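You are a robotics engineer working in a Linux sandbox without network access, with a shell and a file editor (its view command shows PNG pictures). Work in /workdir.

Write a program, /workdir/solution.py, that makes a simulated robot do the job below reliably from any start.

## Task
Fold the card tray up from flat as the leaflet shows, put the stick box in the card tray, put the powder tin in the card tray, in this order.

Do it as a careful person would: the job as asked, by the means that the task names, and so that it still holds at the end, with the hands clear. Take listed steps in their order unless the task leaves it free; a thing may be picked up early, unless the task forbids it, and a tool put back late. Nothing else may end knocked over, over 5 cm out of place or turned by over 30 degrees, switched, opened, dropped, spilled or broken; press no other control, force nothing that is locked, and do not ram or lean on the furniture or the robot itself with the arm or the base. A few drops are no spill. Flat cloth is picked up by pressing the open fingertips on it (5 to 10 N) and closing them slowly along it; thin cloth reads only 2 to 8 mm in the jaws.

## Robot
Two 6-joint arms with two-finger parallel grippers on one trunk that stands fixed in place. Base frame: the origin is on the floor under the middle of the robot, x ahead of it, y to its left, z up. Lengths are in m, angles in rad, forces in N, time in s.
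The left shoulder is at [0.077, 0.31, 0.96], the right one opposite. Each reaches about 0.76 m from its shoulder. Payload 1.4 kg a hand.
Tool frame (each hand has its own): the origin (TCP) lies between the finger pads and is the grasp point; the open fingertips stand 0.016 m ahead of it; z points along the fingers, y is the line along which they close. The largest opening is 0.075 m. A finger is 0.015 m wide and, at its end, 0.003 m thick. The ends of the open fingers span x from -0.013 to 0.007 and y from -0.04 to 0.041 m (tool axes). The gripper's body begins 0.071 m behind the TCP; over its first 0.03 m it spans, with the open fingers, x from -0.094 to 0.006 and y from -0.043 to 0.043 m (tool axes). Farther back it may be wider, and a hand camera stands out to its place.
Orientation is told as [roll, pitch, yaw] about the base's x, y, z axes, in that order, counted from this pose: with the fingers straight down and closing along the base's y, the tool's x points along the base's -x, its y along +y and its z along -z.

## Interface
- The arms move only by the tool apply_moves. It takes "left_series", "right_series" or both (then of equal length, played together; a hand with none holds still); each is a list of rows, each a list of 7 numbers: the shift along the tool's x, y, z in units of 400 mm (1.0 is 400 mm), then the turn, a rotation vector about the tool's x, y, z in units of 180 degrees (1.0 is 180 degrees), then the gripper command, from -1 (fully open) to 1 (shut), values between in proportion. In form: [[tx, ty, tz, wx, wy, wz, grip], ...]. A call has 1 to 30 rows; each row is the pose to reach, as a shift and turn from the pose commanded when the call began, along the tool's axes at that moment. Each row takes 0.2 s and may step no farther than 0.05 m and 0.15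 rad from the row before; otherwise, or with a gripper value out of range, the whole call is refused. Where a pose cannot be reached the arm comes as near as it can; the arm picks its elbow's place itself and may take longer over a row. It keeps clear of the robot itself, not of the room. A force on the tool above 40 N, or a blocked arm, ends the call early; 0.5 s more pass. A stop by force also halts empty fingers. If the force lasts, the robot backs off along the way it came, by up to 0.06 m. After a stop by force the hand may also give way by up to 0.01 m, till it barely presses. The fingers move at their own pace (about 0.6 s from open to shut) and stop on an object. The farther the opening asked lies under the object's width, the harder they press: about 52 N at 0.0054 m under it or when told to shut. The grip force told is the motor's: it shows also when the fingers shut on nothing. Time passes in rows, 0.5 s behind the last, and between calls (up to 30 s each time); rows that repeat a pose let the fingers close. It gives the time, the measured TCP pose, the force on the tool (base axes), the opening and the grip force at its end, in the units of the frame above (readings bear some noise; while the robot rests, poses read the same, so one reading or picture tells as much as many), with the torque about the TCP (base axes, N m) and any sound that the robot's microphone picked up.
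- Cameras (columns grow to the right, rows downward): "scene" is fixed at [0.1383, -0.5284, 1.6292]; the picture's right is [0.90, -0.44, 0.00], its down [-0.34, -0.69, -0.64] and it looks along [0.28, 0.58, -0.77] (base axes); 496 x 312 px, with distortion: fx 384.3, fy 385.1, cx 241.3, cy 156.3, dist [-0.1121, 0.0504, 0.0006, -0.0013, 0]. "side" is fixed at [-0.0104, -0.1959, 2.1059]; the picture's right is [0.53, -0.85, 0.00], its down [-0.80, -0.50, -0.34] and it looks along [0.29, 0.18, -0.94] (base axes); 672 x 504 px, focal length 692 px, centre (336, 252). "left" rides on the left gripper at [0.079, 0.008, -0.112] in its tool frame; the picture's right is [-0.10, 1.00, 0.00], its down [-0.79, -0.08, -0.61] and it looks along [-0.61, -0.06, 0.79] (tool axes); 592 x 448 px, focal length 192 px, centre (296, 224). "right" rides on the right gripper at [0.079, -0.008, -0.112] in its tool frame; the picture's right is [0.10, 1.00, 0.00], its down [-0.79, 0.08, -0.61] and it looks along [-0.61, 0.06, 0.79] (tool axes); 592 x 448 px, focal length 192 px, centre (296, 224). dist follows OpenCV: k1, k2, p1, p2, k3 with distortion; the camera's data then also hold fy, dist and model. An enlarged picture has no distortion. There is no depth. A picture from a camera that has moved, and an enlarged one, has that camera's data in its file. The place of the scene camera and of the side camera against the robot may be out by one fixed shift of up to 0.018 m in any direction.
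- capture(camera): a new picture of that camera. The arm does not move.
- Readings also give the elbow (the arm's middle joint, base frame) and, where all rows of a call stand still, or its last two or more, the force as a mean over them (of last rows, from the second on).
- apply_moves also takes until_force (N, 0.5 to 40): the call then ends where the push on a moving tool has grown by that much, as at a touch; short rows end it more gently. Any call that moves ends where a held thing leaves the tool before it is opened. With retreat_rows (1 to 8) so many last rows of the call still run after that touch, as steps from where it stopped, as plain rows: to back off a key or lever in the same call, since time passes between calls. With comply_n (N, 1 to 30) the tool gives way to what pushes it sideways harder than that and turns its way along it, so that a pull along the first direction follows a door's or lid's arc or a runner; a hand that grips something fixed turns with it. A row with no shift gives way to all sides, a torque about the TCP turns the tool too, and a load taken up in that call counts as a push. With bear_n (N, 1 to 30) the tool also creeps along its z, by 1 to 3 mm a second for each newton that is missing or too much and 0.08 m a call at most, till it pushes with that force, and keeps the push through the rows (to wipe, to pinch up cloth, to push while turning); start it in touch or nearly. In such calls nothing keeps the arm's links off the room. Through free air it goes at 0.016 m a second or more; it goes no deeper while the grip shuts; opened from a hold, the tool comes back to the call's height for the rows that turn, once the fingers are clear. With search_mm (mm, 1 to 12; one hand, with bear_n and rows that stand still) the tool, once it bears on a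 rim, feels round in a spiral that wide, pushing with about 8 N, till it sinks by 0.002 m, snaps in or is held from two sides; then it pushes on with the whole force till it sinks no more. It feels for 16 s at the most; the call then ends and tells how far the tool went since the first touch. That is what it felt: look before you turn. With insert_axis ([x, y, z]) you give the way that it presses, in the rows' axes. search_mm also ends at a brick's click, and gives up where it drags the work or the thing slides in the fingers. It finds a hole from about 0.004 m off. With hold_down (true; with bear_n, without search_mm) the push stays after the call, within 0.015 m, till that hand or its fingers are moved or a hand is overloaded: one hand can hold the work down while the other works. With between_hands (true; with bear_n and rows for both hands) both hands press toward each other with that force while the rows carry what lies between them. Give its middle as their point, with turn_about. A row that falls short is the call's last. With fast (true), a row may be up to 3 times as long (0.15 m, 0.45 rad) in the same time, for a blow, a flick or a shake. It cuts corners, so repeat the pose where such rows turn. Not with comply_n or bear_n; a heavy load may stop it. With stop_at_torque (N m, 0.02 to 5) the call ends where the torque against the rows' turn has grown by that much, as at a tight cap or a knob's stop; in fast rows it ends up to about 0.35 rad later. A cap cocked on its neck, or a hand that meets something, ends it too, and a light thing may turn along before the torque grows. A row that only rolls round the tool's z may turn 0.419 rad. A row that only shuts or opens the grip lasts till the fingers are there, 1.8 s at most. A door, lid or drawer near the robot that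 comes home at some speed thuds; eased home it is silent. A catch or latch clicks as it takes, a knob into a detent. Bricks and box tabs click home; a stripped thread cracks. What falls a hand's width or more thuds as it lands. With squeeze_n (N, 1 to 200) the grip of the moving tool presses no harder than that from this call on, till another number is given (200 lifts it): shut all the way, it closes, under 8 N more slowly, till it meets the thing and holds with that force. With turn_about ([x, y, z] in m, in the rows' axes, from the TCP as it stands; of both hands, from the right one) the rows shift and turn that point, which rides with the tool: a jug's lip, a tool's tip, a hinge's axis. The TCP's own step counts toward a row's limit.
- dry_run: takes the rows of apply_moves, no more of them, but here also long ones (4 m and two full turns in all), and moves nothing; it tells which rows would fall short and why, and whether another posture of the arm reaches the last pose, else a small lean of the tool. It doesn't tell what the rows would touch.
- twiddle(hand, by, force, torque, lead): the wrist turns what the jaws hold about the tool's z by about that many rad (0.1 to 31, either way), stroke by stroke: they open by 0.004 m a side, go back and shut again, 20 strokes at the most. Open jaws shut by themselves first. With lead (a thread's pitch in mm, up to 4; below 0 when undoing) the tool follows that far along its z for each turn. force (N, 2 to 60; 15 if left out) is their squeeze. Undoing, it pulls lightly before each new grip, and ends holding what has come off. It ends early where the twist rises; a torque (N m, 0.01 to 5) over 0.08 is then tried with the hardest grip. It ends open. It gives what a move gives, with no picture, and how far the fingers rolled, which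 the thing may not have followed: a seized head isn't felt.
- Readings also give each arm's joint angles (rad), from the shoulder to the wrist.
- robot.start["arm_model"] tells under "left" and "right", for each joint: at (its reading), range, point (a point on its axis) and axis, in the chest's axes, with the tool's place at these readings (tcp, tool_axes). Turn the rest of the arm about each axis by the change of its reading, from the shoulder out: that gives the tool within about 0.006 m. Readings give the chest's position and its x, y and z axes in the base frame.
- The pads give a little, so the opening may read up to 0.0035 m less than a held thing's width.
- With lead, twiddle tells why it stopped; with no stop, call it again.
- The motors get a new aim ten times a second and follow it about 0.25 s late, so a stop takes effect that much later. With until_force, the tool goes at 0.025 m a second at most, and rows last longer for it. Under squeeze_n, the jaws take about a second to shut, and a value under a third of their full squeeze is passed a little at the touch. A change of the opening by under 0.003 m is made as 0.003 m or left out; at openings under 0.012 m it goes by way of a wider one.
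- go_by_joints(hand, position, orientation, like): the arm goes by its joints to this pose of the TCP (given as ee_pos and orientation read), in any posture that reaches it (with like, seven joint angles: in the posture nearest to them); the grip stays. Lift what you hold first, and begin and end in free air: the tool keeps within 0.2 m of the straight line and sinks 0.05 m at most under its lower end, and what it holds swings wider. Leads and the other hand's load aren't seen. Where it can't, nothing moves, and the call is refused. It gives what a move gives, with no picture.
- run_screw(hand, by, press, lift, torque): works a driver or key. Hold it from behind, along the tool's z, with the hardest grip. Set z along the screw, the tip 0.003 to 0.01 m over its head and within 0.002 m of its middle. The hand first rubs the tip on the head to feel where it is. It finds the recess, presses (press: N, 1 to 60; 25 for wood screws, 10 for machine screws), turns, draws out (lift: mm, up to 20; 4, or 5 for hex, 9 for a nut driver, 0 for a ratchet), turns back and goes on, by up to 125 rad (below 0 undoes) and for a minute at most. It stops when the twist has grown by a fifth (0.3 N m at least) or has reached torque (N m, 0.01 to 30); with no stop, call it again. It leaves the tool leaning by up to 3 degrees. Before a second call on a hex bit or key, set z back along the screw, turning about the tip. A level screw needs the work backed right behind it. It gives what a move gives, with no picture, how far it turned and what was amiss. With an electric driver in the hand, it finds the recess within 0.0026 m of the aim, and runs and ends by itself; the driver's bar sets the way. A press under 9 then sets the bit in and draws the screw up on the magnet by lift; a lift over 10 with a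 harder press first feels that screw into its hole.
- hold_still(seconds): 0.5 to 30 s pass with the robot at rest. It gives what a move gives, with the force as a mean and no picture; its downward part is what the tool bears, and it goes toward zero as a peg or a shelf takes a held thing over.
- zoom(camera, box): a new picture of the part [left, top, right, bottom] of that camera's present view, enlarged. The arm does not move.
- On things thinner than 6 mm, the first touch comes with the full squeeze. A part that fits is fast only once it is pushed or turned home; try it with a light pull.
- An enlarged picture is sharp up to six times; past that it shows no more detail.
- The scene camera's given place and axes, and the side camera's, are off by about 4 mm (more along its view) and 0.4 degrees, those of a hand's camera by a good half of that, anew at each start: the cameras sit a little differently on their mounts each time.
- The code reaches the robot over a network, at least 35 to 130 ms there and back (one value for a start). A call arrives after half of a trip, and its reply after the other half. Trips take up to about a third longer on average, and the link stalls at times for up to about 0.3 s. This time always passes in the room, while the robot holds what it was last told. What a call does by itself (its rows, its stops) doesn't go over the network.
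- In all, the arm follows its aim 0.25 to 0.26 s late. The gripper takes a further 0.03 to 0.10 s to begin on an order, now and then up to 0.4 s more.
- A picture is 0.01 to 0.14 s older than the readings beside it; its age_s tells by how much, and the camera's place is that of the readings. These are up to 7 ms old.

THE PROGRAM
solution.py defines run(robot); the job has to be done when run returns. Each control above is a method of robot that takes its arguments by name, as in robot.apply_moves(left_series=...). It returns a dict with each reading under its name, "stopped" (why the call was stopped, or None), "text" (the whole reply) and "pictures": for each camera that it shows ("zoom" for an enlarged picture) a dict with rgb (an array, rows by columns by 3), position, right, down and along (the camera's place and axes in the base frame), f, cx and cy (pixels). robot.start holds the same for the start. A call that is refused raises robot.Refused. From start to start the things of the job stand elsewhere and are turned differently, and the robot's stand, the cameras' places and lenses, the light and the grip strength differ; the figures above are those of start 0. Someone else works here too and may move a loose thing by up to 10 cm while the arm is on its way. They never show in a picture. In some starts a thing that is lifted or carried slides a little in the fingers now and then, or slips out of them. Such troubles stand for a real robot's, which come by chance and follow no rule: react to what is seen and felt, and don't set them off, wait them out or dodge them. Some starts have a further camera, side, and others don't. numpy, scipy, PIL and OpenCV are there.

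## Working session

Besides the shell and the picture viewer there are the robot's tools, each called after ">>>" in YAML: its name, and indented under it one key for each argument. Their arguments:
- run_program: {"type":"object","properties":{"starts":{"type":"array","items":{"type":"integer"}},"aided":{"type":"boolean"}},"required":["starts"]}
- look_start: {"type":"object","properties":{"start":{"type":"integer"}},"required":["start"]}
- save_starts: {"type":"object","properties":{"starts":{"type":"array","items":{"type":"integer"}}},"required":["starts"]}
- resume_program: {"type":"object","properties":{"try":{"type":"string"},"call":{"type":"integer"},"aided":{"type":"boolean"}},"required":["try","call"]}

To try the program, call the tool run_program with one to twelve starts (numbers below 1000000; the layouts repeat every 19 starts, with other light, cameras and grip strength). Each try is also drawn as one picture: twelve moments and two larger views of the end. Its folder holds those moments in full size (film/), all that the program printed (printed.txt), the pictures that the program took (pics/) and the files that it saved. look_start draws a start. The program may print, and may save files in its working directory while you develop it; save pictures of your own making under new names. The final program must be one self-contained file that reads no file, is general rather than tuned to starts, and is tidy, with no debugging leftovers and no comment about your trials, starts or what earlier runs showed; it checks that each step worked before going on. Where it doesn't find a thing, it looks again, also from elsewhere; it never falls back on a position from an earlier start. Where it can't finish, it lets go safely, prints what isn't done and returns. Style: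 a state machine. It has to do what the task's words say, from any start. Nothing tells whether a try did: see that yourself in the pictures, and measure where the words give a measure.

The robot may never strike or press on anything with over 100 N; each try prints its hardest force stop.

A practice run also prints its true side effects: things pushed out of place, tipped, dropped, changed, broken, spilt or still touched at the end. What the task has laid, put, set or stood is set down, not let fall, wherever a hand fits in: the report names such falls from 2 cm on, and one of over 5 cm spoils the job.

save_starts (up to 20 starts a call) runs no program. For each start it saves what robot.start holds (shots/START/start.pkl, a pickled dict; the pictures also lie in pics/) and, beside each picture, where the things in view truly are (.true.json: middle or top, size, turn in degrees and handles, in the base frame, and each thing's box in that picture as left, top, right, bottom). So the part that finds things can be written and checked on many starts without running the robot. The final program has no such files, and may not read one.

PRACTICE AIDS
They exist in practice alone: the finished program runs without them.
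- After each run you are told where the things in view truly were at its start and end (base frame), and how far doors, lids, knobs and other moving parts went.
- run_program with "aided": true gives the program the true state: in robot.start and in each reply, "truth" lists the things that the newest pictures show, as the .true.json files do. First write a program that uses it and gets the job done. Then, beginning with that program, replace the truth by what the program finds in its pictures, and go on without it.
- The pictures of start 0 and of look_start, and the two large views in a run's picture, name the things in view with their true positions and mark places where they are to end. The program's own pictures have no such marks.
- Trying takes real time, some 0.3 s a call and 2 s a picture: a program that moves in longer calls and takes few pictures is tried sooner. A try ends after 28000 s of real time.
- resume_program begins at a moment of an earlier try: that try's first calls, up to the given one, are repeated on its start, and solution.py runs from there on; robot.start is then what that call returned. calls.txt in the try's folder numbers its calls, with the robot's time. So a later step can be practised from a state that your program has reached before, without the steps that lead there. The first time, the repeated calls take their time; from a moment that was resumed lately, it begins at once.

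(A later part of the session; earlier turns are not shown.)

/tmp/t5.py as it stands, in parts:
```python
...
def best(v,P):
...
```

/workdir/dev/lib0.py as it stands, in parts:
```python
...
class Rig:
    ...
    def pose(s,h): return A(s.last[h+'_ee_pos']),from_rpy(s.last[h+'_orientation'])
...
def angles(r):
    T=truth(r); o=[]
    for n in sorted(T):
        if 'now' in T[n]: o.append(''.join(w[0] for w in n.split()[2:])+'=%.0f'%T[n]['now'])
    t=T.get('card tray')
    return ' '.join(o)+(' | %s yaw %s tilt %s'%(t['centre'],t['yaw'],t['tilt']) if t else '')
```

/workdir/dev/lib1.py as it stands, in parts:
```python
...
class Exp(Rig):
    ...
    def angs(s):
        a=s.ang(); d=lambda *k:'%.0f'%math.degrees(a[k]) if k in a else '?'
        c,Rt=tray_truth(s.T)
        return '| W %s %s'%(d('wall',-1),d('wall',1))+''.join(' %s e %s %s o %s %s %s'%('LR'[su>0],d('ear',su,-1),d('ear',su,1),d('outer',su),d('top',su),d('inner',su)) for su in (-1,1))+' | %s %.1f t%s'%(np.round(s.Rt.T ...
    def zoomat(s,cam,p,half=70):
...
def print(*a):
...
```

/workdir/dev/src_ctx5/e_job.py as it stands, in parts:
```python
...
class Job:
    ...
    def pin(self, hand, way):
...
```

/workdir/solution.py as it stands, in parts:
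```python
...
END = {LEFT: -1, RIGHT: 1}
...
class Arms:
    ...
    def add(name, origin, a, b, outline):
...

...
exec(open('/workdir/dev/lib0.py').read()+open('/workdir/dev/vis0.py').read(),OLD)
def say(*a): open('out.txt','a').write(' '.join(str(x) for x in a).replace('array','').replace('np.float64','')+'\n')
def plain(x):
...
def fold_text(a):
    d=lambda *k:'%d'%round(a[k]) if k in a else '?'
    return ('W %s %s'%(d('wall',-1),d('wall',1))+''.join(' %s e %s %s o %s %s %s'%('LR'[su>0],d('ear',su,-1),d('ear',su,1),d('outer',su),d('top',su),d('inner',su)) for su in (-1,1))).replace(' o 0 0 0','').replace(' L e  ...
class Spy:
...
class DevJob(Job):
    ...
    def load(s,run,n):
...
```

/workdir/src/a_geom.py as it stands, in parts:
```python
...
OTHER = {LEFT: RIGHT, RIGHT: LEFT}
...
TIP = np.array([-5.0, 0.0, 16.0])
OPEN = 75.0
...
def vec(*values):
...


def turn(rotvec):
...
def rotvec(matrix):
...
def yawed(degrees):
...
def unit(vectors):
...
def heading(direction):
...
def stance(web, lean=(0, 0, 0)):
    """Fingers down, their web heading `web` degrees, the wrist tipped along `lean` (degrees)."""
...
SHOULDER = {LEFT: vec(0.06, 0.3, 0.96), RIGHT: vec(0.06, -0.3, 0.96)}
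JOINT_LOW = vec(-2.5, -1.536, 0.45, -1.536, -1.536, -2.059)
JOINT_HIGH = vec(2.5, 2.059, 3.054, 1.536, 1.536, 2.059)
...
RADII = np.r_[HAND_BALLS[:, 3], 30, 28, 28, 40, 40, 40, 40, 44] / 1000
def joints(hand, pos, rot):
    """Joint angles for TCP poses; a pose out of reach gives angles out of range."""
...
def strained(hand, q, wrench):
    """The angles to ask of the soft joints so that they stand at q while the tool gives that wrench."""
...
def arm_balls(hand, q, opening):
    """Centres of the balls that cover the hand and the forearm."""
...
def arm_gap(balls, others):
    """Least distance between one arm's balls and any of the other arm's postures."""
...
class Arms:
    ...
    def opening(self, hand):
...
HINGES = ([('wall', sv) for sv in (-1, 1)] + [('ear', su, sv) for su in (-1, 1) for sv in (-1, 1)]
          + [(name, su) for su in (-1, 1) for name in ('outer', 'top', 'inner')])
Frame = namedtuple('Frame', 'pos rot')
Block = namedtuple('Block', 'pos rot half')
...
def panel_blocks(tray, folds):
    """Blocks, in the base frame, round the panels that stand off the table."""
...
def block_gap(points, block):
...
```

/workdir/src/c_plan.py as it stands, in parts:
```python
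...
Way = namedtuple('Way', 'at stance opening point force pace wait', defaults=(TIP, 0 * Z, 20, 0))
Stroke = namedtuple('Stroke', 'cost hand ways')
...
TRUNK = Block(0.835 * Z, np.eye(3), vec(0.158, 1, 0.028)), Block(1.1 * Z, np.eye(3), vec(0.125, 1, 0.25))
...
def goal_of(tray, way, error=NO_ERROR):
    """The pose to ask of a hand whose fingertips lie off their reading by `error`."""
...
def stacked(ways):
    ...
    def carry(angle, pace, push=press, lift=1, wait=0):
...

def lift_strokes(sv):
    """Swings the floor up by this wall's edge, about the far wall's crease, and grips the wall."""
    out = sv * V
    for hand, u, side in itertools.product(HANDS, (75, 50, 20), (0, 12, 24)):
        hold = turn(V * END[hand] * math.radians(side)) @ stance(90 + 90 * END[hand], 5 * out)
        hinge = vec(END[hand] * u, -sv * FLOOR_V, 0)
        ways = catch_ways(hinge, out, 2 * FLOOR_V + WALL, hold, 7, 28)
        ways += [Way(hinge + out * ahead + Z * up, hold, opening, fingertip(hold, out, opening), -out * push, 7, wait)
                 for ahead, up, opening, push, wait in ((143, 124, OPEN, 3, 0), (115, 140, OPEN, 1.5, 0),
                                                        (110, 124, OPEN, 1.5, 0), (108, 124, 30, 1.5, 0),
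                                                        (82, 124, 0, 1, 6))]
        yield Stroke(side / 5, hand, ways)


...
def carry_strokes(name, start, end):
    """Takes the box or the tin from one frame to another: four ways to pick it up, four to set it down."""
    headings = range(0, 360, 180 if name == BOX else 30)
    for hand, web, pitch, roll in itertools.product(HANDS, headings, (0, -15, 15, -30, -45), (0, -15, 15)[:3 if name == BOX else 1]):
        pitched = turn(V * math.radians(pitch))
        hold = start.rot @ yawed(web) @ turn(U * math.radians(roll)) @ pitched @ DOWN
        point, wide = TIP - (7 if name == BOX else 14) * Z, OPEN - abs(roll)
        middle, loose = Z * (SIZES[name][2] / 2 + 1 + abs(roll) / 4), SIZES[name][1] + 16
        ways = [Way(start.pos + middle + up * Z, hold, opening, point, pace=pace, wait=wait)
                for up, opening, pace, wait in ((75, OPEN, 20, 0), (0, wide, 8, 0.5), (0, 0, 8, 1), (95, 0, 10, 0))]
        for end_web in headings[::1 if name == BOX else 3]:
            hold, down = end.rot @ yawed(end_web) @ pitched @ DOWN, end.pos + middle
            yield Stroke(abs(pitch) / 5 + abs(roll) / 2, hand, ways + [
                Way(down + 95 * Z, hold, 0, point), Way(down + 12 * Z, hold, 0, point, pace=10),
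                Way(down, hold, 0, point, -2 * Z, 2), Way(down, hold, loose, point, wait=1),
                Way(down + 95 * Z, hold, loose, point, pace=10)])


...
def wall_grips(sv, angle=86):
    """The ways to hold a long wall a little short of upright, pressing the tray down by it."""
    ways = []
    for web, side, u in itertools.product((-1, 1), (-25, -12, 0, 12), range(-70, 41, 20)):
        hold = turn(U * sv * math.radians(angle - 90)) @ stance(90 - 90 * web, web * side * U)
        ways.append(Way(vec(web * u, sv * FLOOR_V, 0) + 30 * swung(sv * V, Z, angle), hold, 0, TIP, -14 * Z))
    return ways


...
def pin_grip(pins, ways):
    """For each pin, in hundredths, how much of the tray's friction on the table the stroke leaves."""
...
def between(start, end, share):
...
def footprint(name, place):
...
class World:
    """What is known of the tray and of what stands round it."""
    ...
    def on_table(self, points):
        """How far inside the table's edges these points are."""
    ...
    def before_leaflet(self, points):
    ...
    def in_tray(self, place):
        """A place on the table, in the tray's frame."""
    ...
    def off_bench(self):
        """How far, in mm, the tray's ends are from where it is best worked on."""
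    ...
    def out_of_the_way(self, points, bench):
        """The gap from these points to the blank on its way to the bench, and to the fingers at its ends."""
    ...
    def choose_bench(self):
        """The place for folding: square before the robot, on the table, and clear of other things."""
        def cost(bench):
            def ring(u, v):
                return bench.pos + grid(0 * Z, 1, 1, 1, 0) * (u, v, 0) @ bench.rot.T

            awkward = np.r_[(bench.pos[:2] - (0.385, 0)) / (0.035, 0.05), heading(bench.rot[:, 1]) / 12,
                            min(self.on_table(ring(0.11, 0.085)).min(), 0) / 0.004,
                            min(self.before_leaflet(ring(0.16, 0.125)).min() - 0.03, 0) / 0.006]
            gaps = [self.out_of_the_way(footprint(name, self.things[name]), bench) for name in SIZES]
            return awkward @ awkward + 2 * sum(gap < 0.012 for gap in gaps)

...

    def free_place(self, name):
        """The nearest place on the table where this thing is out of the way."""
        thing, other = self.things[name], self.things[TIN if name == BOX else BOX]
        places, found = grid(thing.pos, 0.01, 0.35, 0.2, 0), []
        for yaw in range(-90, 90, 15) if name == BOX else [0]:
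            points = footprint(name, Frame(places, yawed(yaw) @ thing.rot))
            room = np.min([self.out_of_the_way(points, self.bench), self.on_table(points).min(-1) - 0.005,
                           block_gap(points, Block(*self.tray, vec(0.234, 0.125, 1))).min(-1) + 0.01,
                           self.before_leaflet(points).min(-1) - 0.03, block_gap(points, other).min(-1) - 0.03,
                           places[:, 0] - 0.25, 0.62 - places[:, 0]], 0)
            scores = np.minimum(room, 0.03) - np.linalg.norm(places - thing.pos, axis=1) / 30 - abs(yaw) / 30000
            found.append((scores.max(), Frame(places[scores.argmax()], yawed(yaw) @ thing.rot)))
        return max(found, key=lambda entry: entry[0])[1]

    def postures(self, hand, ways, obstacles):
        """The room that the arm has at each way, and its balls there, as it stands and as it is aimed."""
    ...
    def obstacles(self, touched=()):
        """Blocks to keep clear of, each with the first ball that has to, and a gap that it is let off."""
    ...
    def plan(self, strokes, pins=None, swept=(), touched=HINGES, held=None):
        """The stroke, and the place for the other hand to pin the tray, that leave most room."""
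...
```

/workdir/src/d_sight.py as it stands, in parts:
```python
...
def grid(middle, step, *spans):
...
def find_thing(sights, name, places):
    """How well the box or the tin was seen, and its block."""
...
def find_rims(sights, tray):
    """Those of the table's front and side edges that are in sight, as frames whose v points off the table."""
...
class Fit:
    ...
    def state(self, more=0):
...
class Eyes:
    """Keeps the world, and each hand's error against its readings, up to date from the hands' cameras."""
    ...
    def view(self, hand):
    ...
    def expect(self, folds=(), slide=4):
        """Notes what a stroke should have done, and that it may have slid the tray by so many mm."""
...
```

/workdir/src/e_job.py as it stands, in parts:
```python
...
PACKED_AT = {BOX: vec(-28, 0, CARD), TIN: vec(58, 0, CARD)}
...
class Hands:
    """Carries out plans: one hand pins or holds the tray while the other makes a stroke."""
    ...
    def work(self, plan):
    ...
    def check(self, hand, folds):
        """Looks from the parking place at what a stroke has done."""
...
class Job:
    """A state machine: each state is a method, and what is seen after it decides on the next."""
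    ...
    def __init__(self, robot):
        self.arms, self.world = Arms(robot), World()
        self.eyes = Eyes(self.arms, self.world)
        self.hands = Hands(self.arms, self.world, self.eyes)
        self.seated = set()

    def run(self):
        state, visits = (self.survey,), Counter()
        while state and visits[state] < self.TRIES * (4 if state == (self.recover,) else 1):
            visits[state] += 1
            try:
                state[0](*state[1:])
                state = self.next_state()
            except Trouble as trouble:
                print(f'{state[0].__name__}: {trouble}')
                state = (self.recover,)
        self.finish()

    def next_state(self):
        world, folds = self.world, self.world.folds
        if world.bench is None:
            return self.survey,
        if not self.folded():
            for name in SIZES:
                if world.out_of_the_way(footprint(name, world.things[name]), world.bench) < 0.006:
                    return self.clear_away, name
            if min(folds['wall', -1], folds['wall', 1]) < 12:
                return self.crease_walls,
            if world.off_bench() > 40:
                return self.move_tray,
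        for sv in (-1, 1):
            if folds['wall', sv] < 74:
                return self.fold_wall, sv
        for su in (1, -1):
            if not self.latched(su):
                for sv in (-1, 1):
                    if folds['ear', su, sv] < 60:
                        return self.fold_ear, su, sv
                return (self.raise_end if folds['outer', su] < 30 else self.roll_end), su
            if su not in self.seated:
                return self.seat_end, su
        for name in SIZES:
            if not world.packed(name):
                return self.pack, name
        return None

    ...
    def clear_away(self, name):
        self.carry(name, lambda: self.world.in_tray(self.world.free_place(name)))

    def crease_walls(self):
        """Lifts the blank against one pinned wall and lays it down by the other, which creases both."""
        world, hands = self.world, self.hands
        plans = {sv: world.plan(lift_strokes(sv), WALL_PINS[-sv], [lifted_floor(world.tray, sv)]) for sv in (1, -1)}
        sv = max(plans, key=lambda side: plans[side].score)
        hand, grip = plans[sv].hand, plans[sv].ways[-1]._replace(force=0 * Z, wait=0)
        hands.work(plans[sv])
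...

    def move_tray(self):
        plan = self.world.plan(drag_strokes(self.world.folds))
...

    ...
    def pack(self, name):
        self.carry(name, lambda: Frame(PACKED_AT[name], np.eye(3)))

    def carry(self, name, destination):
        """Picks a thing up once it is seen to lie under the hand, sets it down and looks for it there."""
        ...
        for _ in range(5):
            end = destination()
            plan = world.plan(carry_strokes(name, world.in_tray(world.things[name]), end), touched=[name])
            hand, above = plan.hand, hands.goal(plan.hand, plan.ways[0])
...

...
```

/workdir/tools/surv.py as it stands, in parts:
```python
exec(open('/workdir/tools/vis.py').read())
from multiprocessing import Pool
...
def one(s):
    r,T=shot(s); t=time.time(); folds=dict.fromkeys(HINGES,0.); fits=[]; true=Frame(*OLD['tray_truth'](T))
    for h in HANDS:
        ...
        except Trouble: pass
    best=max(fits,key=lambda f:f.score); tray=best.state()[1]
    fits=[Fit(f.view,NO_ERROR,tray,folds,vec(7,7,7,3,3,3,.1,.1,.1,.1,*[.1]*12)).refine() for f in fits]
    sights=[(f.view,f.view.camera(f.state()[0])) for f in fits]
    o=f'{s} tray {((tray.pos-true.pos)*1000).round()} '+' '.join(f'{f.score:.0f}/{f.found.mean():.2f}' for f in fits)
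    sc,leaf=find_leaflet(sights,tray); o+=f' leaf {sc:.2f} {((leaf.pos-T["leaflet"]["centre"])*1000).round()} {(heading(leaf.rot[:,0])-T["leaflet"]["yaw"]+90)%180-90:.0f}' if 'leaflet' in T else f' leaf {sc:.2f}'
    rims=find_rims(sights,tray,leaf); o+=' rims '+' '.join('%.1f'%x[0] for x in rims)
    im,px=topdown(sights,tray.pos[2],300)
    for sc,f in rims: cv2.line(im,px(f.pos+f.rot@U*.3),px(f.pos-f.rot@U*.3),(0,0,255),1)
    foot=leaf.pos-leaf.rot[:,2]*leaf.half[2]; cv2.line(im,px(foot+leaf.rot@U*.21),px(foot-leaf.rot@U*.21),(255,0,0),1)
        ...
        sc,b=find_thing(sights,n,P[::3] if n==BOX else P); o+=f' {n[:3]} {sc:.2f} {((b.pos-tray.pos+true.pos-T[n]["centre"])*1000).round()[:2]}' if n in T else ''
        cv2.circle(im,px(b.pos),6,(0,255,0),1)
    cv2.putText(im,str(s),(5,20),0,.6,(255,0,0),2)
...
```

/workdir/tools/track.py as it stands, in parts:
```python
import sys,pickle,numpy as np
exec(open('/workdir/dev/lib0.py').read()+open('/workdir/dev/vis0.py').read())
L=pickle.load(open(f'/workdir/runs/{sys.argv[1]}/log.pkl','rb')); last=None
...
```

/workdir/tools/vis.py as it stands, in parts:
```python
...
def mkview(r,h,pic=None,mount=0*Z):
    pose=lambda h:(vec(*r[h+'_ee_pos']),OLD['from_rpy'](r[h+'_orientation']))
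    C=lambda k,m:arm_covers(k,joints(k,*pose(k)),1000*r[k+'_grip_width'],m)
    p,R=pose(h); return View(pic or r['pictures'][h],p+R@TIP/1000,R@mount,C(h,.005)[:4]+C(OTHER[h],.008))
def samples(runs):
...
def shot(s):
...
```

```bash
cd /workdir && df -h . | tail -1; ls runs/059_start16/pics runs/044_start16/pics | grep png | head -20 | tr '\n' ' '; grep -n capture runs/044_start16/calls.txt | head -3; grep capture runs/059_start16/calls.txt | tail -2
sed -i 's/state, visits = (self.survey,), Counter()/state, visits = self.next_state(), Counter()/' src/e_job.py
cat > src/y_truth.py <<'E'


# ---- dev only: logging against the truth, resume
import pickle, os, json, glob, copy, time, traceback
np.set_printoptions(precision=3, suppress=True, linewidth=160)
OLD={}
exec(open('/workdir/dev/lib0.py').read()+open('/workdir/dev/vis0.py').read(),OLD)
STATE=None; STOP_AFTER=None; SLOW=(); MAX_TROUBLE=4
I=lambda v:np.round(v).astype(int)
def say(*a): open('out.txt','a').write(re.sub(r' +',' ',' '.join(str(x) for x in a).replace('array','').replace('np.float64','')).replace('[ ','[')+'\n')
def plain(x):
    if isinstance(x,tuple) and hasattr(x,'_fields'): return ('NT',type(x).__name__,[plain(v) for v in x])
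    if isinstance(x,dict): return {k:plain(v) for k,v in x.items()}
    if isinstance(x,(list,tuple)): return type(x)(plain(v) for v in x)
    return copy.copy(x)
def rich(x):
    if isinstance(x,tuple) and len(x)==3 and isinstance(x[0],str) and x[0]=='NT': return globals()[x[1]](*[rich(v) for v in x[2]])
    if isinstance(x,dict): return {k:rich(v) for k,v in x.items()}
    if isinstance(x,(list,tuple)): return type(x)(rich(v) for v in x)
    return copy.copy(x)
def parts(j): return dict(job=j,arms=j.arms,world=j.world,eyes=j.eyes,hands=j.hands)
def snap(j): return plain({n:{k:v for k,v in vars(o).items() if k not in('robot','reading','arms','world','eyes','hands')} for n,o in parts(j).items()})
def restore(j,st):
    for n,o in parts(j).items(): vars(o).update(rich(st[n]))
def true_folds(T):
    a={}; fl=-1 if T['card tray']['yaw']>0 else 1
    for n,t in T.items():
        if 'now' not in t or not n.startswith('card tray'): continue
        w=n.split()[2:]; su=fl*(1 if 'right' in w else -1); sv=fl*(1 if 'back' in w else -1)
        a[('ear',su,sv) if 'ear' in w else ('outer',su) if 'outer' in w else ('inner',su) if 'inner' in w else ('top',su) if 'top' in w else ('wall',sv)]=t['now']
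    return a
def fold_text(a):
    d=lambda *k:'%d'%round(a[k]) if k in a else '?'
    return ('W %s %s'%(d('wall',-1),d('wall',1))+''.join(' %s e %s %s o %s %s %s'%('LR'[su>0],d('ear',su,-1),d('ear',su,1),d('outer',su),d('top',su),d('inner',su)) for su in (-1,1))).replace(' o 0 0 0','').replace(' L e 0 0 R',' R').replace(' R e 0 0','')
class Spy:
    def __init__(s,robot): s.r=robot; s.start=robot.start; s.Refused=robot.Refused; s.n=0; s.log=[]; s.T=OLD['truth'](robot.start); s.marks={}; s.looks=[]; s.state=''; s.bad=0
    def __getattr__(s,name):
        def f(**k):
            s.n+=1; r=getattr(s.r,name)(**k); s.T.update(OLD['truth'](r)); q={a:b for a,b in r.items() if a!='truth'}
            if r.get('pictures'): q['pictures']={c:{a:b for a,b in p.items() if a!='rgb'} for c,p in r['pictures'].items()}
            s.log.append(dict(n=s.n,name=name,r=q,T=dict(s.T),state=s.state,goal=plain(J.arms.goal)))
            if r.get('heard'): say(' ',s.n,'HEARD',r['heard'])
            for key in r:
                if 'reach' in key or 'clear' in key: say(' ',s.n,key,str(r[key])[-90:])
            return r
        return f
class Enough(Exception): pass
def wrap(cls,name):
    def deco(f):
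        old=getattr(cls,name); g=lambda s,*a,**k:f(old,s,*a,**k); g.__name__=name; setattr(cls,name,g)
    return deco
def belief_error(lim=7):
    T=SPY.T
    if not T or J.world.tray is None or FAKE: return ''
    c,R=OLD['tray_truth'](T); t=J.world.tray; d=I((t.pos-c)@R*1000); yaw=math.degrees(rotvec(R.T@t.rot)[2]); tf=true_folds(T)
    bad=[f"{k[0][0]}{''.join('-+'[x>0] for x in k[1:])}={J.world.folds[k]:.0f}/{tf[k]:.0f}" for k in tf if abs(J.world.folds[k]-tf[k])>(lim if k[0] in('wall','outer') else 2*lim)]
    off=d-getattr(J.arms.robot.r,'d0',d); SPY.r.d0=d-off*.85
    if abs(off).max()>5: bad.append(f'tray{I(off)}')
    for n in SIZES:
        if n in J.world.things and n in T and math.dist(J.world.things[n].pos[:2]-t.pos[:2]+c[:2],T[n]['centre'][:2])>.012 and lim<7: bad.append(f"{n}{I(1000*(J.world.things[n].pos-t.pos+c-T[n]['centre']))}")
    return 'ERR '+' '.join(bad) if bad else ''
def status():
    T=SPY.T
    if not T or FAKE: t=J.world.tray; return fold_text(J.world.folds)+f' @{I(t.pos[:2]*1000)} {heading(t.rot[:,1]):.0f}' if t else ''
    c,R=OLD['tray_truth'](T); return fold_text(true_folds(T))+f" @{I(c[:2]*1000)} {heading(R[:,1]):.0f}"+(f" tilt {T['card tray']['tilt']}" if T['card tray']['tilt']>1 else '')
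def instrument():
    for name in 'survey clear_away crease_walls move_tray fold_wall fold_ear raise_end roll_end seat_end pack recover'.split():
        @wrap(Job,name)
        def _(old,s,*a):
            SPY.marks[SPY.n]=snap(s); SPY.state=old.__name__+''.join(' '+str(x) for x in a); n=SPY.n; SPY.plan=''
            try: old(s,*a)
            except Trouble as t:
                say(n,SPY.state,SPY.plan,'TROUBLE',SPY.n,t,'|',status()); SPY.bad+=1
                if SPY.bad>=MAX_TROUBLE: raise Enough()
                raise
            say(n,SPY.state,SPY.plan,'|',status(),belief_error(6))
            if STOP_AFTER and SPY.state.startswith(STOP_AFTER): raise Enough()
    @wrap(Hands,'begin')
    def _(old,s,p):
        st=lambda w:f"{I(w.at[:2])}{round(heading(-w.stance[:,0]))}{I(np.degrees(-w.stance[:2,2]))}"
        SPY.plan=f"room {p.room:.0f} {p.hand[0]} {st(p.ways[1])}"+(f" pin {st(p.pin)}" if p.pin else ''); return old(s,p)
    @wrap(Eyes,'look')
    def _(old,s,h):
        SPY.looks.append((SPY.n+1,h,snap(J))); r=old(s,h); e=belief_error()
        if e and e!=vars(SPY).get('lasterr'): say('   ',SPY.n,h[0],e)
        SPY.lasterr=e; return r
    @wrap(Hands,'move')
    def _(old,s,h,ways,**o):
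        if not(SLOW and SPY.state.startswith(SLOW) and len(ways)>3): return old(s,h,ways,**o)
        for w in ways:
            old(s,h,[w],**o); p,R=s.arms.pose(h); dp,E=s.eyes.error[h]; c,Rt=s.world.tray
            say('  ',SPY.n,h[0],I(w.at),I(Rt.T@((p+dp-c)*1000+R@TIP+E@R@(w.point-TIP))-w.at),'F',I(Rt.T@s.arms.reading[h+'_force']),'w%.0f'%s.arms.opening(h),status())
def main(j): j.run()
def run(robot):
    global SPY,J,FAKE
    FAKE=type(robot).__name__=='Fake'; SPY=Spy(robot); J=Job(SPY); t=time.time(); c=time.process_time()
    if STATE:
        L=pickle.load(open(glob.glob(f'/workdir/runs/{STATE[0]}*/log.pkl')[0],'rb')); restore(J,L['marks'][STATE[1]]); SPY.n=STATE[1]; SPY.T=[e for e in L['log'] if e['n']==STATE[1]][0]['T']|SPY.T
    if not hasattr(Job,'done_'): instrument(); Job.done_=1
    try: main(J)
    except Enough: pass
    except Exception: say(traceback.format_exc()[-900:])
    finally:
        SPY.marks[SPY.n]=snap(J); say('END',SPY.n,'sim %.0f real %.0f cpu %.0f'%(J.arms.reading['time_s'],time.time()-t,time.process_time()-c))
        if not FAKE: pickle.dump(dict(log=SPY.log,marks=SPY.marks,looks=SPY.looks),open('log.pkl','wb'))
E
python3 - <<'E'
s=open('/workdir/tools/surv.py').read()
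s=s.replace("rims=find_rims(sights,tray,leaf); o+=' rims '+' '.join('%.1f'%x[0] for x in rims)","rims=find_rims(sights,tray); o+=f' rims {len(rims)}'; d=true.pos-tray.pos; pickle.dump(plain((leaf._replace(pos=leaf.pos+d),[x._replace(pos=x.pos+d) for x in rims])),open(f'/workdir/shots/{s}/table.pkl','wb'))").replace("for sc,f in rims","for f in rims")
s=s.replace("    sights=[(f.view,f.view.camera(f.state()[0])) for f in fits]","    sights=[(f.view,f.view.camera(f.state()[0])) for f in fits if f.found.mean()>.5]")
a=s.index("    P=grid("); b=s.index("        cv2.circle")
s=s[:a]+'''    W=World(); W.tray=tray; W.rims=rims; W.things[LEAFLET]=leaf; E=Eyes(None,W); CONVINCING.update({BOX:0,TIN:0})
    for n in SIZES:
        E.locate(n,sights,.6); b=W.things[n]; sc=find_thing(sights,n,(b.pos-b.half*Z)[None])[0]; o+=f' {n[:3]} {sc:.2f} {((b.pos-tray.pos+true.pos-T[n]["centre"])*1000).round()[:2]}' if n in T else ''
'''+s[b:]
s=s.replace("o=f'{s} tray {((tray.pos-true.pos)*1000).round()} '+' '.join(f'{f.score:.0f}/{f.found.mean():.2f}' for f in fits)","o=f'{s}'")
open('/workdir/tools/surv.py','w').write(s)
E
cat > tools/fake2.py <<'E'
"""plans the whole job offline: python3 tools/fake2.py "range(19)" [v]"""
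exec(open('/workdir/tools/vis.py').read())
from multiprocessing import Pool
class Fake:
    class Refused(Exception): pass
    def __init__(s,n): s.start,T=shot(n); s.start['truth']=list(T.values()); s.rows=0; s.n=n; s.worst=(99,'')
    def apply_moves(s,**k):
        r=dict(s.start,stopped=None,truth=[],pictures={},text=''); G=J.arms.goal
        for h in HANDS:
            r[h+'_ee_pos']=G[h].pos; r[h+'_orientation']=OLD['to_rpy'](G[h].rot); r[h+'_grip_width']=G[h].opening/1000 or (.036 if SPY.state[:4] in('pack','clea') else .002)
            if h+'_series' in k:
                a=np.vstack([np.zeros(7),k[h+'_series']]); s.rows+=len(a)-1; Q=Rotation.from_rotvec(a[:,3:6]*math.pi)
                if np.linalg.norm(np.diff(a[:,:3],axis=0),axis=1).max()*.4>.05 or (Q[:-1].inv()*Q[1:]).magnitude().max()>.15: say('STEP TOO LONG')
        return r
    def go_by_joints(s,**k): return dict(stopped=None)
    hold_still=capture=go_by_joints
def look(s,h):
    if s.world.tray is None: s.world.tray=Frame(*OLD['tray_truth'](SPY.T))
    s.unseen=set(); return None,None
def locate(s,n,*a):
    T=SPY.T; s.world.things.setdefault(n,Block(vec(*T[n]['centre']),yawed(T[n]['yaw']*(n==BOX)),SIZES[n]/2000)); return True
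class NoView:
    def camera(s,*a): pass
Eyes.look,Eyes.locate,Eyes.view=look,locate,lambda s,h:NoView()
table=lambda:rich(pickle.load(open(f'/workdir/shots/{SPY.r.n}/table.pkl','rb')))
find_leaflet=lambda *a:(1,table()[0]); find_rims=lambda *a:table()[1]
CRAMPED=-999
@wrap(World,'plan')
def _(old,s,*a,**k):
    p=old(s,*a,**k)
    if 'touched' in k and not SPY.plan: SPY.plan=f'room {p.room:.0f} {p.hand[0]} {p.room-p.score:.0f}'
    return p
def one(n):
    os.makedirs(f'/tmp/fake/{n}',exist_ok=True); os.chdir(f'/tmp/fake/{n}'); open('out.txt','w'); sys.stdout=open(os.devnull,'w')
    f=Fake(n); run(f); o=open('out.txt').read(); b=J.world.bench
    if len(sys.argv)>2 or 'Error' in o: return o
    return f'{n} {I(b.pos[:2]*1000)} {heading(b.rot[:,1]):.0f}: '+' '.join(re.sub('fold_|_end|_walls|_away| |stick|powder','',m[0]).replace('-1','-').replace('1','+')+' '+m[1] for m in re.findall(r'^\d+ (.*?) room (-?\d+)',o,re.M) if int(m[1])<12 or 'clear' in m[0])+' '+' '.join(re.findall('TROUBLE.*|STEP.*',o))[:100]
if __name__=='__main__':
    for o in Pool(2).imap(one,eval(sys.argv[1])): print(o)
E
export OMP_NUM_THREADS=1; python3 tools/surv.py "[*range(19),26]" 2>&1 | tail -20;  python3 tools/fake2.py "[16]" v
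```

```text
/dev/vda        252G  2.8G   79G   4% /
101_left.png 105_right.png 107_right.png 112_zoom.png 117_zoom.png 120_zoom.png 123_zoom.png 316_right.png 318_right.png 328_zoom.png 330_zoom.png 4:4 12.7 s capture
7:7 22.0 s capture
9:9 23.6 s capture
261 614.0 s capture
263 616.2 s capture
0 leaf 0.59 rims 3 sti 0.38 [10 -2] pow 0.18 [-63 578] 5s
1 leaf 0.66 [ 4 -20 -2] -2 rims 2 sti 0.40 [-11 -1] pow 0.20 [-164 106] 4s
2 leaf 0.60 [ 9 -25 4] -4 rims 3 sti 0.36 [ 8 -4] pow 0.20 [ 21 572] 5s
3 leaf 0.54 [-0 4 4] 1 rims 3 sti 0.48 [-12 3] pow 0.21 [3 1] 5s
4 leaf 0.47 rims 3 sti 0.49 [-3 2] pow 0.16 [159 632] 4s
5 leaf 0.58 [ 4 16 5] 3 rims 3 sti 0.53 [12 5] pow 0.18 [109 563] 4s
6 leaf 0.57 rims 3 sti 0.41 [4 0] pow 0.17 [ 45 544] 4s
7 leaf 0.56 rims 2 sti 0.09 [ -92 -680] pow 0.14 [214 648] 4s
8 leaf 0.50 rims 3 sti 0.49 [-18 -1] pow 0.23 [-50 550] 4s
9 leaf 0.51 rims 3 sti 0.17 [4 4] pow 0.20 [-7 -1] 4s
10 leaf 0.60 [15 -2 2] -2 rims 3 sti 0.45 [-9 6] pow 0.30 [8 4] 4s
11 leaf 0.45 rims 2 sti 0.16 [225 231] pow 0.22 [-2 -5] 4s
12 leaf 0.62 rims 3 sti 0.54 [-17 -7] pow 0.21 [7 4] 4s
13 leaf 0.52 rims 3 sti 0.46 [6 1] pow 0.34 [-5 0] 4s
14 leaf 0.49 rims 3 sti 0.31 [13 3] pow 0.18 [ 77 555] 5s
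15 leaf 0.50 rims 3 sti 0.34 [18 -3] pow 0.18 [ 75 511] 4s
16 leaf 0.60 [ 5 15 1] 2 rims 3 sti 0.56 [-7 6] pow 0.32 [ 0 -1] 4s
17 leaf 0.63 rims 3 sti 0.49 [ 5 -5] pow 0.33 [0 1] 5s
18 leaf 0.54 rims 3 sti 0.27 [-5 5] pow 0.17 [-276 659] 4s
26 leaf 0.57 rims 2 sti 0.14 [-158 -457] pow 0.13 [-22 405] 4s
0 survey | W 0 0 @[376 59] 20 
4 crease_walls room 19 l [-75 135]0[0 5] pin [0 -91]153[0 -27] | W 25 50 @[365 0] 0 
33 fold_wall -1 room 17 r [80 -134]180[0 -10] pin [-50 20]120[-23 -13] | W 85 50 L e -10 0 R e -10 0 @[365 0] 0 
43 fold_wall 1 room 18 l [-80 118]0[0 0] pin [50 -20]60[23 -13] | W 85 85 L e -10 -10 R e -10 -10 @[365 0] 0 
57 fold_ear 1 -1 room 20 r [137 -105]180[29 0] pin [-70 -68]-1[-12 -4] | W 85 85 L e -10 -10 R e 78 -10 @[365 0] 0 
72 fold_ear 1 1 room 20 r [137 100]178[29 8] pin [-70 68]1[-12 4] | W 85 85 L e -10 -10 R e 78 78 @[365 0] 0 
90 raise_end 1 room -1 r [238 0]90[24 0] pin [-70 66]0[-24 0] | W 85 85 L e -10 -10 R e 78 78 o 50 14 2 @[365 0] 0 
110 roll_end 1 room 3 r [198 0]90[15 0] pin [-70 66]0[-24 0] | W 85 85 L e -10 -10 R e 78 78 o 52 55 60 @[365 0] 0 
128 roll_end 1 room 18 r [137 0]90[0 0] pin [-70 66]0[-24 0] | W 85 85 L e -10 -10 R e 78 78 o 52 55 60 @[365 0] 0 
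145 roll_end 1 room 18 r [137 0]90[0 0] pin [-70 66]0[-24 0] | W 85 85 L e -10 -10 R e 78 78 o 52 55 60 @[365 0] 0 
162 roll_end 1 room 18 r [137 0]90[0 0] pin [-70 66]0[-24 0] | W 85 85 L e -10 -10 R e 78 78 o 52 55 60 @[365 0] 0 
179 roll_end 1 room 18 r [137 0]90[0 0] pin [-70 66]0[-24 0] | W 85 85 L e -10 -10 R e 78 78 o 52 55 60 @[365 0] 0 
END 196 sim 0 real 12 cpu 12
```

```bash
cd /workdir && python3 - <<'E'
s=open('tools/fake2.py').read()
s=s.replace("        return r\n    def go_by","        if k.get('squeeze_n')==10 and 'roll' in SPY.state: J.arms.clicks+=2\n        return r\n    def go_by")
s=s.replace('''    if 'touched' in k and not SPY.plan: SPY.plan=f'room {p.room:.0f} {p.hand[0]} {p.room-p.score:.0f}\'''','''    WHY[id(p.ways)]=why(s,p,k.get('touched',HINGES))
    if 'touched' in k and not SPY.plan: SPY.plan=f'room {p.room:.0f} <{WHY[id(p.ways)]}> {p.hand[0]} {p.room-p.score:.0f}\'''')
s=s.replace("def one(n):",'''WHY={}
def why(W,p,touched):
    R={}; B={}
    for tag,h,ways,t in [('',p.hand,p.ways,touched)]+([('P',OTHER[p.hand],[p.pin],HINGES[:2] if p.pin.at[2]>20 else ())] if p.pin else []):
        g=goal_of(W.tray,stacked(ways)); q=joints(h,g.pos,g.rot); q=np.stack([q,strained(h,q,g.wrench)]); b=B[tag]=arm_balls(h,q,g.opening)
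        for j in range(6): R[f'{tag}j{j+1}']=2*np.degrees(np.minimum(q-JOINT_LOW,JOINT_HIGH-q)[...,j]).min()
        R[tag+'trunk']=1000*(np.minimum(*(block_gap(b,x) for x in TRUNK))-RADII)[...,:30].min(); R[tag+'table']=1000*(b[0,...,2]-RADII-W.tray.pos[2])[...,8:].min()
        for n,(bl,first,sl) in zip(W.things|panel_blocks(W.tray,W.folds),W.obstacles(t)): R[tag+(n[0] if isinstance(n,tuple) else n[-3:])+str(len(R))*0]=min(1000*(block_gap(b[0],bl)-RADII+sl)[...,first:].min(),R.get(tag+n[0],99))
    if p.pin: R['arms']=1000*arm_gap(B['P'],B['']).min(); R['grip']=pin_grip(stacked([p.pin]),p.ways)[0]/2
    k=min(R,key=R.get); return k if R[k]<p.room+1 else 'other'
@wrap(Hands,'work')
def _(old,s,p): old(s,p)
_begin=Hands.begin
def begin(s,p): SPY.plan=SPY.plan.replace(f' {p.hand[0]} ',f' <{WHY[id(p.ways)]}> {p.hand[0]} ',1); return _begin(s,p)
Hands.begin=begin
def one(n):''')
s=s.replace("+' '+m[1] for m in re.findall(r'^\\d+ (.*?) room (-?\\d+)'","+' '+m[1]+m[2]+',' for m in re.findall(r'^\\d+ (.*?) room (-?\\d+) <(\\w+)'")
open('tools/fake2.py','w').write(s)
s=open('tools/surv.py').read()
s=s.replace("tray=best.state()[1]","tray=true")
open('tools/surv.py','w').write(s)
E
export OMP_NUM_THREADS=1; python3 tools/surv.py "[7,26]"; python3 tools/fake2.py "range(19)"
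```

```text
7 leaf 0.61 rims 3 sti 0.38 [-14 4] pow 0.20 [ -7 699] 5s
26 leaf 0.63 rims 3 sti 0.35 [-11 5] pow 0.17 [1 2] 5s
0 [380   0] 0: clearbox 17j4, raise+ -1arms, roll+ 3inner, raise- -1arms, roll- 3inner, 
1 [365   0] 0: raise+ -1arms, roll+ 3inner, raise- -1arms, roll- 3inner, 
2 [365   0] -6: clearbox 20other, crease 2other, raise+ -1arms, roll+ 3inner, raise- -1arms, roll- 3inner, 
3 [380  60] 6: raise+ 6Pj6, roll+ 2arms, raise- -0arms, roll- 3inner, 
4 [380   0] 0: raise+ -1arms, roll+ 3inner, raise- -1arms, roll- 3inner, 
5 [380 -15] 0: raise+ -1arms, roll+ 3inner, raise- 6Pj6, roll- 0arms, 
6 [410 -15] 6: raise+ -1arms, roll+ 3inner, raise- 7Pj6, roll- 3inner, packtin 5ear, 
7 [380  15] 6: raise+ -1arms, roll+ 3inner, raise- 8arms, roll- 3inner, 
8 [395   0] 0: cleartin 20other, raise+ 4Pj6, roll+ -3arms, raise- 4Pj6, roll- -3arms, 
9 [395   0] 0: raise+ 4Pj6, roll+ -4arms, raise- 4Pj6, roll- -4arms, packbox -223j3, packbox -223j3, packbox -223j3, packbox -223j3, TROUBLE 237 the stick box does not stay in one place | W 85 85 L e 90 90 o 90 89 91 R e 90 90 o 90 8
10 [350   0] 12: cleartin 20other, cleartin 20other, cleartin 20other, cleartin 20other, cleartin 20other, 
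11 [440  90] 6: clearbox 20other, crease -67Pj3, crease -67Pj3, crease -67Pj3, crease -67Pj3, TROUBLE 20 the tray is not where it was | W 0 0 @[622 20] 29 TROUBLE 33 the tray is not where it was
12 [365  15] 6: raise+ -1arms, roll+ 3inner, raise- 8Pj6, roll- -2arms, 
13 [410   0] 0: clearbox 19j3, raise+ 5Pj6, roll+ 3inner, raise- 5Pj6, roll- 3inner, 
14 [395   0] 0: raise+ 4Pj6, roll+ -3arms, raise- 4Pj6, roll- -3arms, 
15 [395   0] 0: raise+ 4Pj6, roll+ -3arms, raise- 4Pj6, roll- -3arms, 
16 [365   0] 0: raise+ -1arms, roll+ 3inner, raise- -1arms, roll- 3inner, 
17 [380   0] 6: clearbox 20other, raise+ -1arms, roll+ 3inner, raise- 8arms, roll- -3arms, 
18 [380   0] 0: raise+ -1arms, roll+ 3inner, raise- -1arms, roll- 3inner, 
```

```bash
cd /workdir && python3 - <<'E'
s=open('src/c_plan.py').read()
s=s.replace("range(-70, 41, 20)):\n        hold = turn(U * sv * math.radians(angle","(-90, -80, -70, -50, -20, 10, 40)):\n        hold = turn(U * sv * math.radians(angle")
s=s.replace('''def lift_strokes(''','''def slide_strokes(shift):
    """Draws the flat blank along under pressed fingertips; it trails straight behind them."""
    way_out = unit(shift)
    spot = way_out / max(abs(way_out[0]) / 100, abs(way_out[1]) / 90) + 2 * Z
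    for hand, web, lean in itertools.product(HANDS, range(0, 181, 30), (0, 15)):
        def at(point, force=0 * Z, pace=15):
            return Way(point, stance(web, lean * way_out), 0, TIP, force, pace)

        yield Stroke(lean / 5, hand, [at(spot + 85 * Z), at(spot + 12 * Z), at(spot, pace=2), at(spot, -10 * Z),
                                      at(spot, 4.5 * way_out - 10 * Z), at(spot + shift, 4.5 * way_out - 10 * Z, 6),
                                      at(spot + shift), at(spot + shift + 85 * Z)])


def lift_strokes(''')
s=s.replace('''    for hand, web, pitch, roll in itertools.product(HANDS, headings, (0, -15, 15, -30, -45), (0, -15, 15)[:3 if name == BOX else 1]):
        pitched = turn(V * math.radians(pitch))
        hold = start.rot @ yawed(web) @ turn''','''    askew = itertools.product((0, -20, 20, -40, 40), (0, -15, 15)) if name == BOX else [(0, 0)]
    for hand, web, pitch, (skew, roll) in itertools.product(HANDS, headings, (0, -15, 15, -30, -45), askew):
        pitched = turn(V * math.radians(pitch))
        hold = start.rot @ yawed(web + skew) @ turn''')
s=s.replace("abs(pitch) / 5 + abs(roll) / 2,","abs(pitch) / 5 + abs(skew) / 4 + abs(roll) / 2,").replace("OPEN - abs(roll)\n","OPEN\n").replace("        point, wide = TIP - (7 if name == BOX else 14) * Z, OPEN\n","        point = TIP - (7 if name == BOX else 14) * Z\n").replace("(0, wide, 8, 0.5)","(0, OPEN, 8, 0.5)")
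open('src/c_plan.py','w').write(s)
s=open('src/e_job.py').read()
s=s.replace('''        hand, grip = plans[sv].hand''','''        if plans[sv].room < 0 and world.off_bench() > 40:
            return self.slide_blank()
        hand, grip = plans[sv].hand''')
s=s.replace('''    def move_tray(self):''','''    def slide_blank(self):
        world = self.world
        plan = world.plan(slide_strokes(world.in_tray(world.bench).pos))
        self.hands.work(plan)
        world.tray = world.tray._replace(pos=between(world.tray, world.bench, 0.7).pos)
        self.eyes.expect(slide=30)
        self.hands.check(plan.hand, {})

    def move_tray(self):''')
open('src/e_job.py','w').write(s)
E
export OMP_NUM_THREADS=1; python3 tools/fake2.py "[9,11,3,8]"; cat > /tmp/t7.py <<'E'
exec(open('/workdir/tools/vis.py').read())
for n in range(19):
    r,T=shot(n); print(n,*[(I(vec(*T[k]['centre'][:2])*1000),int(T[k]['yaw']),I(1000*math.dist(T[k]['centre'][:2],SHOULDER[h][:2]))) for k,h in zip(SIZES,HANDS)],end=' ' if n%2==0 else '\n')
r,T=shot(10); W=World(); W.tray=Frame(*OLD['tray_truth'](T)); W.things[LEAFLET],W.rims=rich(pickle.load(open('shots/10/table.pkl','rb')))
for n in SIZES: W.things[n]=Block(vec(*T[n]['centre']),yawed(T[n]['yaw']*(n==BOX)),SIZES[n]/2000)
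W.choose_bench(); p=W.free_place(TIN); print('\n',W.bench.pos,p.pos,W.out_of_the_way(footprint(TIN,p),W.bench),[W.out_of_the_way(footprint(n,W.things[n]),W.bench) for n in SIZES])
E
python3 /tmp/t7.py | sed 's/array//g;s/np.int64//g;s/  */ /g'
```

```text
9 [395   0] 0: raise+ 8arms, roll+ 3inner, raise- 8arms, roll- 3inner, packbox 11j3, 
11 [440  90] 6: clearbox 20other, raise+ 10arms, roll+ 3inner, ear-+ -31Pj3, ear-+ -31Pj3, ear-+ -31Pj3, ear-+ -31Pj3, TROUBLE 197 the tray is not where it was | W 85 85 L e 78 -10 R e 90 90 o 90 89 91 @[440 90] 6 TROUB
3 [380  60] 6: raise+ 7arms, roll+ 3inner, raise- 9arms, roll- 3inner, 
8 [395   0] 0: cleartin 20other, raise+ 8arms, roll+ 3inner, raise- 8arms, roll- 3inner, 
0 (([440, 239]), -17, (385)) (([ 508, -298]), -16, (448)) 1 (([454, 350]), -176, (397)) (([ 493, -265]), -172, (434))
2 (([438, 179]), -53, (397)) (([ 386, -413]), 52, (345)) 3 (([355, 411]), 151, (315)) (([ 580, -146]), 63, (542))
4 (([415, 390]), 8, (366)) (([ 582, -193]), 118, (533)) 5 (([359, 296]), 16, (299)) (([ 518, -302]), -42, (458))
6 (([353, 342]), 81, (296)) (([ 710, -207]), -148, (657)) 7 (([489, 469]), 175, (461)) (([ 569, -133]), -174, (536))
8 (([406, 322]), 176, (347)) (([ 455, -260]), -155, (397)) 9 (([708, 130]), -93, (670)) (([ 517, -414]), -40, (471))
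10 (([424, 426]), 142, (385)) (([ 460, -131]), 161, (434)) 11 (([436, 301]), -29, (376)) (([ 626, -220]), 163, (572))
12 (([324, 418]), -138, (289)) (([ 503, -170]), -44, (462)) 13 (([435, 258]), 64, (377)) (([ 358, -329]), 178, (299))
14 (([627, 289]), 117, (567)) (([ 521, -287]), 59, (461)) 15 (([578, 269]), 160, (519)) (([ 489, -307]), 102, (429))
16 (([294, 352]), 146, (240)) (([ 504, -207]), -92, (454)) 17 (([356, 235]), -49, (303)) (([ 527, -254]), 135, (469))
18 (([510, 290]), 17, (450)) (([ 518, -286]), 52, (458)) 
 [0.35 0. 0.7402] [ 0.53 -0.131 0.762] 0.005310889418815301 [np.float64(0.11383855695111969), np.float64(-0.032871860012019916)]
```

```bash
cd /workdir && python3 - <<'E'
s=open('src/c_plan.py').read()
a=s.index("            awkward = np.r_["); b=s.index("    def free_place")
s=s[:a]+'''            reach = max(math.dist(SHOULDER[hand][:2], (bench.pos + bench.rot @ (0.08 * END[hand], 0.066, 0))[:2]) for hand in HANDS)
            awkward = np.r_[(bench.pos[:2] - (0.385, 0)) / (0.035, 0.05), heading(bench.rot[:, 1]) / 12,
                            np.minimum([(0.515 - reach) / 0.006, self.on_table(ring(0.11, 0.085)).min() / 0.015,
                                        (self.before_leaflet(ring(0.16, 0.125)).min() - 0.03) / 0.006], 0)]
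            return awkward @ awkward + 2 * len(self.in_the_way(bench, 0.012))

        places = grid(vec(0.41, 0, self.tray.pos[2]), 0.015, 0.09, 0.12, 0)
        benches = sorted((Frame(pos, yawed(yaw)) for pos in places for yaw in range(-114, -65, 6)), key=cost)
        self.bench = next((bench for bench in benches[:40]
                           if all(self.free_place(name, bench)[0] > 0.01 for name in self.in_the_way(bench))), benches[0])

    def in_the_way(self, bench, gap=0.004):
        return [name for name in SIZES if self.out_of_the_way(footprint(name, self.things[name]), bench) < gap]

'''+s[b:]
s=s.replace("def free_place(self, name):","def free_place(self, name, bench):").replace("self.out_of_the_way(points, self.bench)","self.out_of_the_way(points, bench)").replace("        return max(found, key=lambda entry: entry[0])[1]\n\n    def postures","        return max(found, key=lambda entry: entry[0])\n\n    def postures").replace('"""The nearest place on the table where this thing is out of the way."""','"""The room at the nearest place on the table where this thing is out of the way, and that place."""')
open('src/c_plan.py','w').write(s)
s=open('src/e_job.py').read()
s=s.replace('''            for name in SIZES:
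                if world.out_of_the_way(footprint(name, world.things[name]), world.bench) < 0.006:
''','''            for name in world.in_the_way(world.bench):
                if name not in self.cleared:
''')
s=s.replace("        self.carry(name, lambda: self.world.in_tray(self.world.free_place(name)))","        self.carry(name, self.world.in_tray(self.world.free_place(name, self.world.bench)[1]))\n        self.cleared.add(name)")
s=s.replace("lambda: Frame(PACKED_AT","Frame(PACKED_AT").replace("def carry(self, name, destination)","def carry(self, name, end)").replace("            end = destination()\n","")
s=s.replace("        self.seated = set()","        self.cleared, self.seated = set(), set()")
open('src/e_job.py','w').write(s)
E
export OMP_NUM_THREADS=1; python3 tools/fake2.py "[10,11,6,2]"; cat > tools/mk.sh <<'E'
#!/bin/bash
# mk.sh ["python lines appended"]
cd /workdir; cat src/[a-y]_*.py > solution.py; echo "$1" >> solution.py; python3 -m py_compile solution.py
E
cat > tools/last.sh <<'E'
#!/bin/bash
cd /workdir; for d in $(ls -d runs/* | tail -${1:-1}); do echo "== $d"; cat $d/out.txt | ${2:-cat}; done
E
tools/mk.sh
```

```text
10 [335  30] 12: cleartin 20other, ear+- 4Ptrunk, raise+ 9arms, roll+ 3inner, ear-- -11trunk, raise- 8arms, roll- 3inner, 
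11 [425  90] -6: clearbox 20other, roll+ 3inner, raise- 9arms, roll- 3inner, 
6 [410  15] 0: raise+ 8arms, roll+ 3inner, raise- 8arms, roll- 3inner, packtin 5ear, 
2 [350   0] 0: clearbox 20other, crease 2other, raise+ 9arms, roll+ 3inner, raise- 9arms, roll- 3inner, 
```

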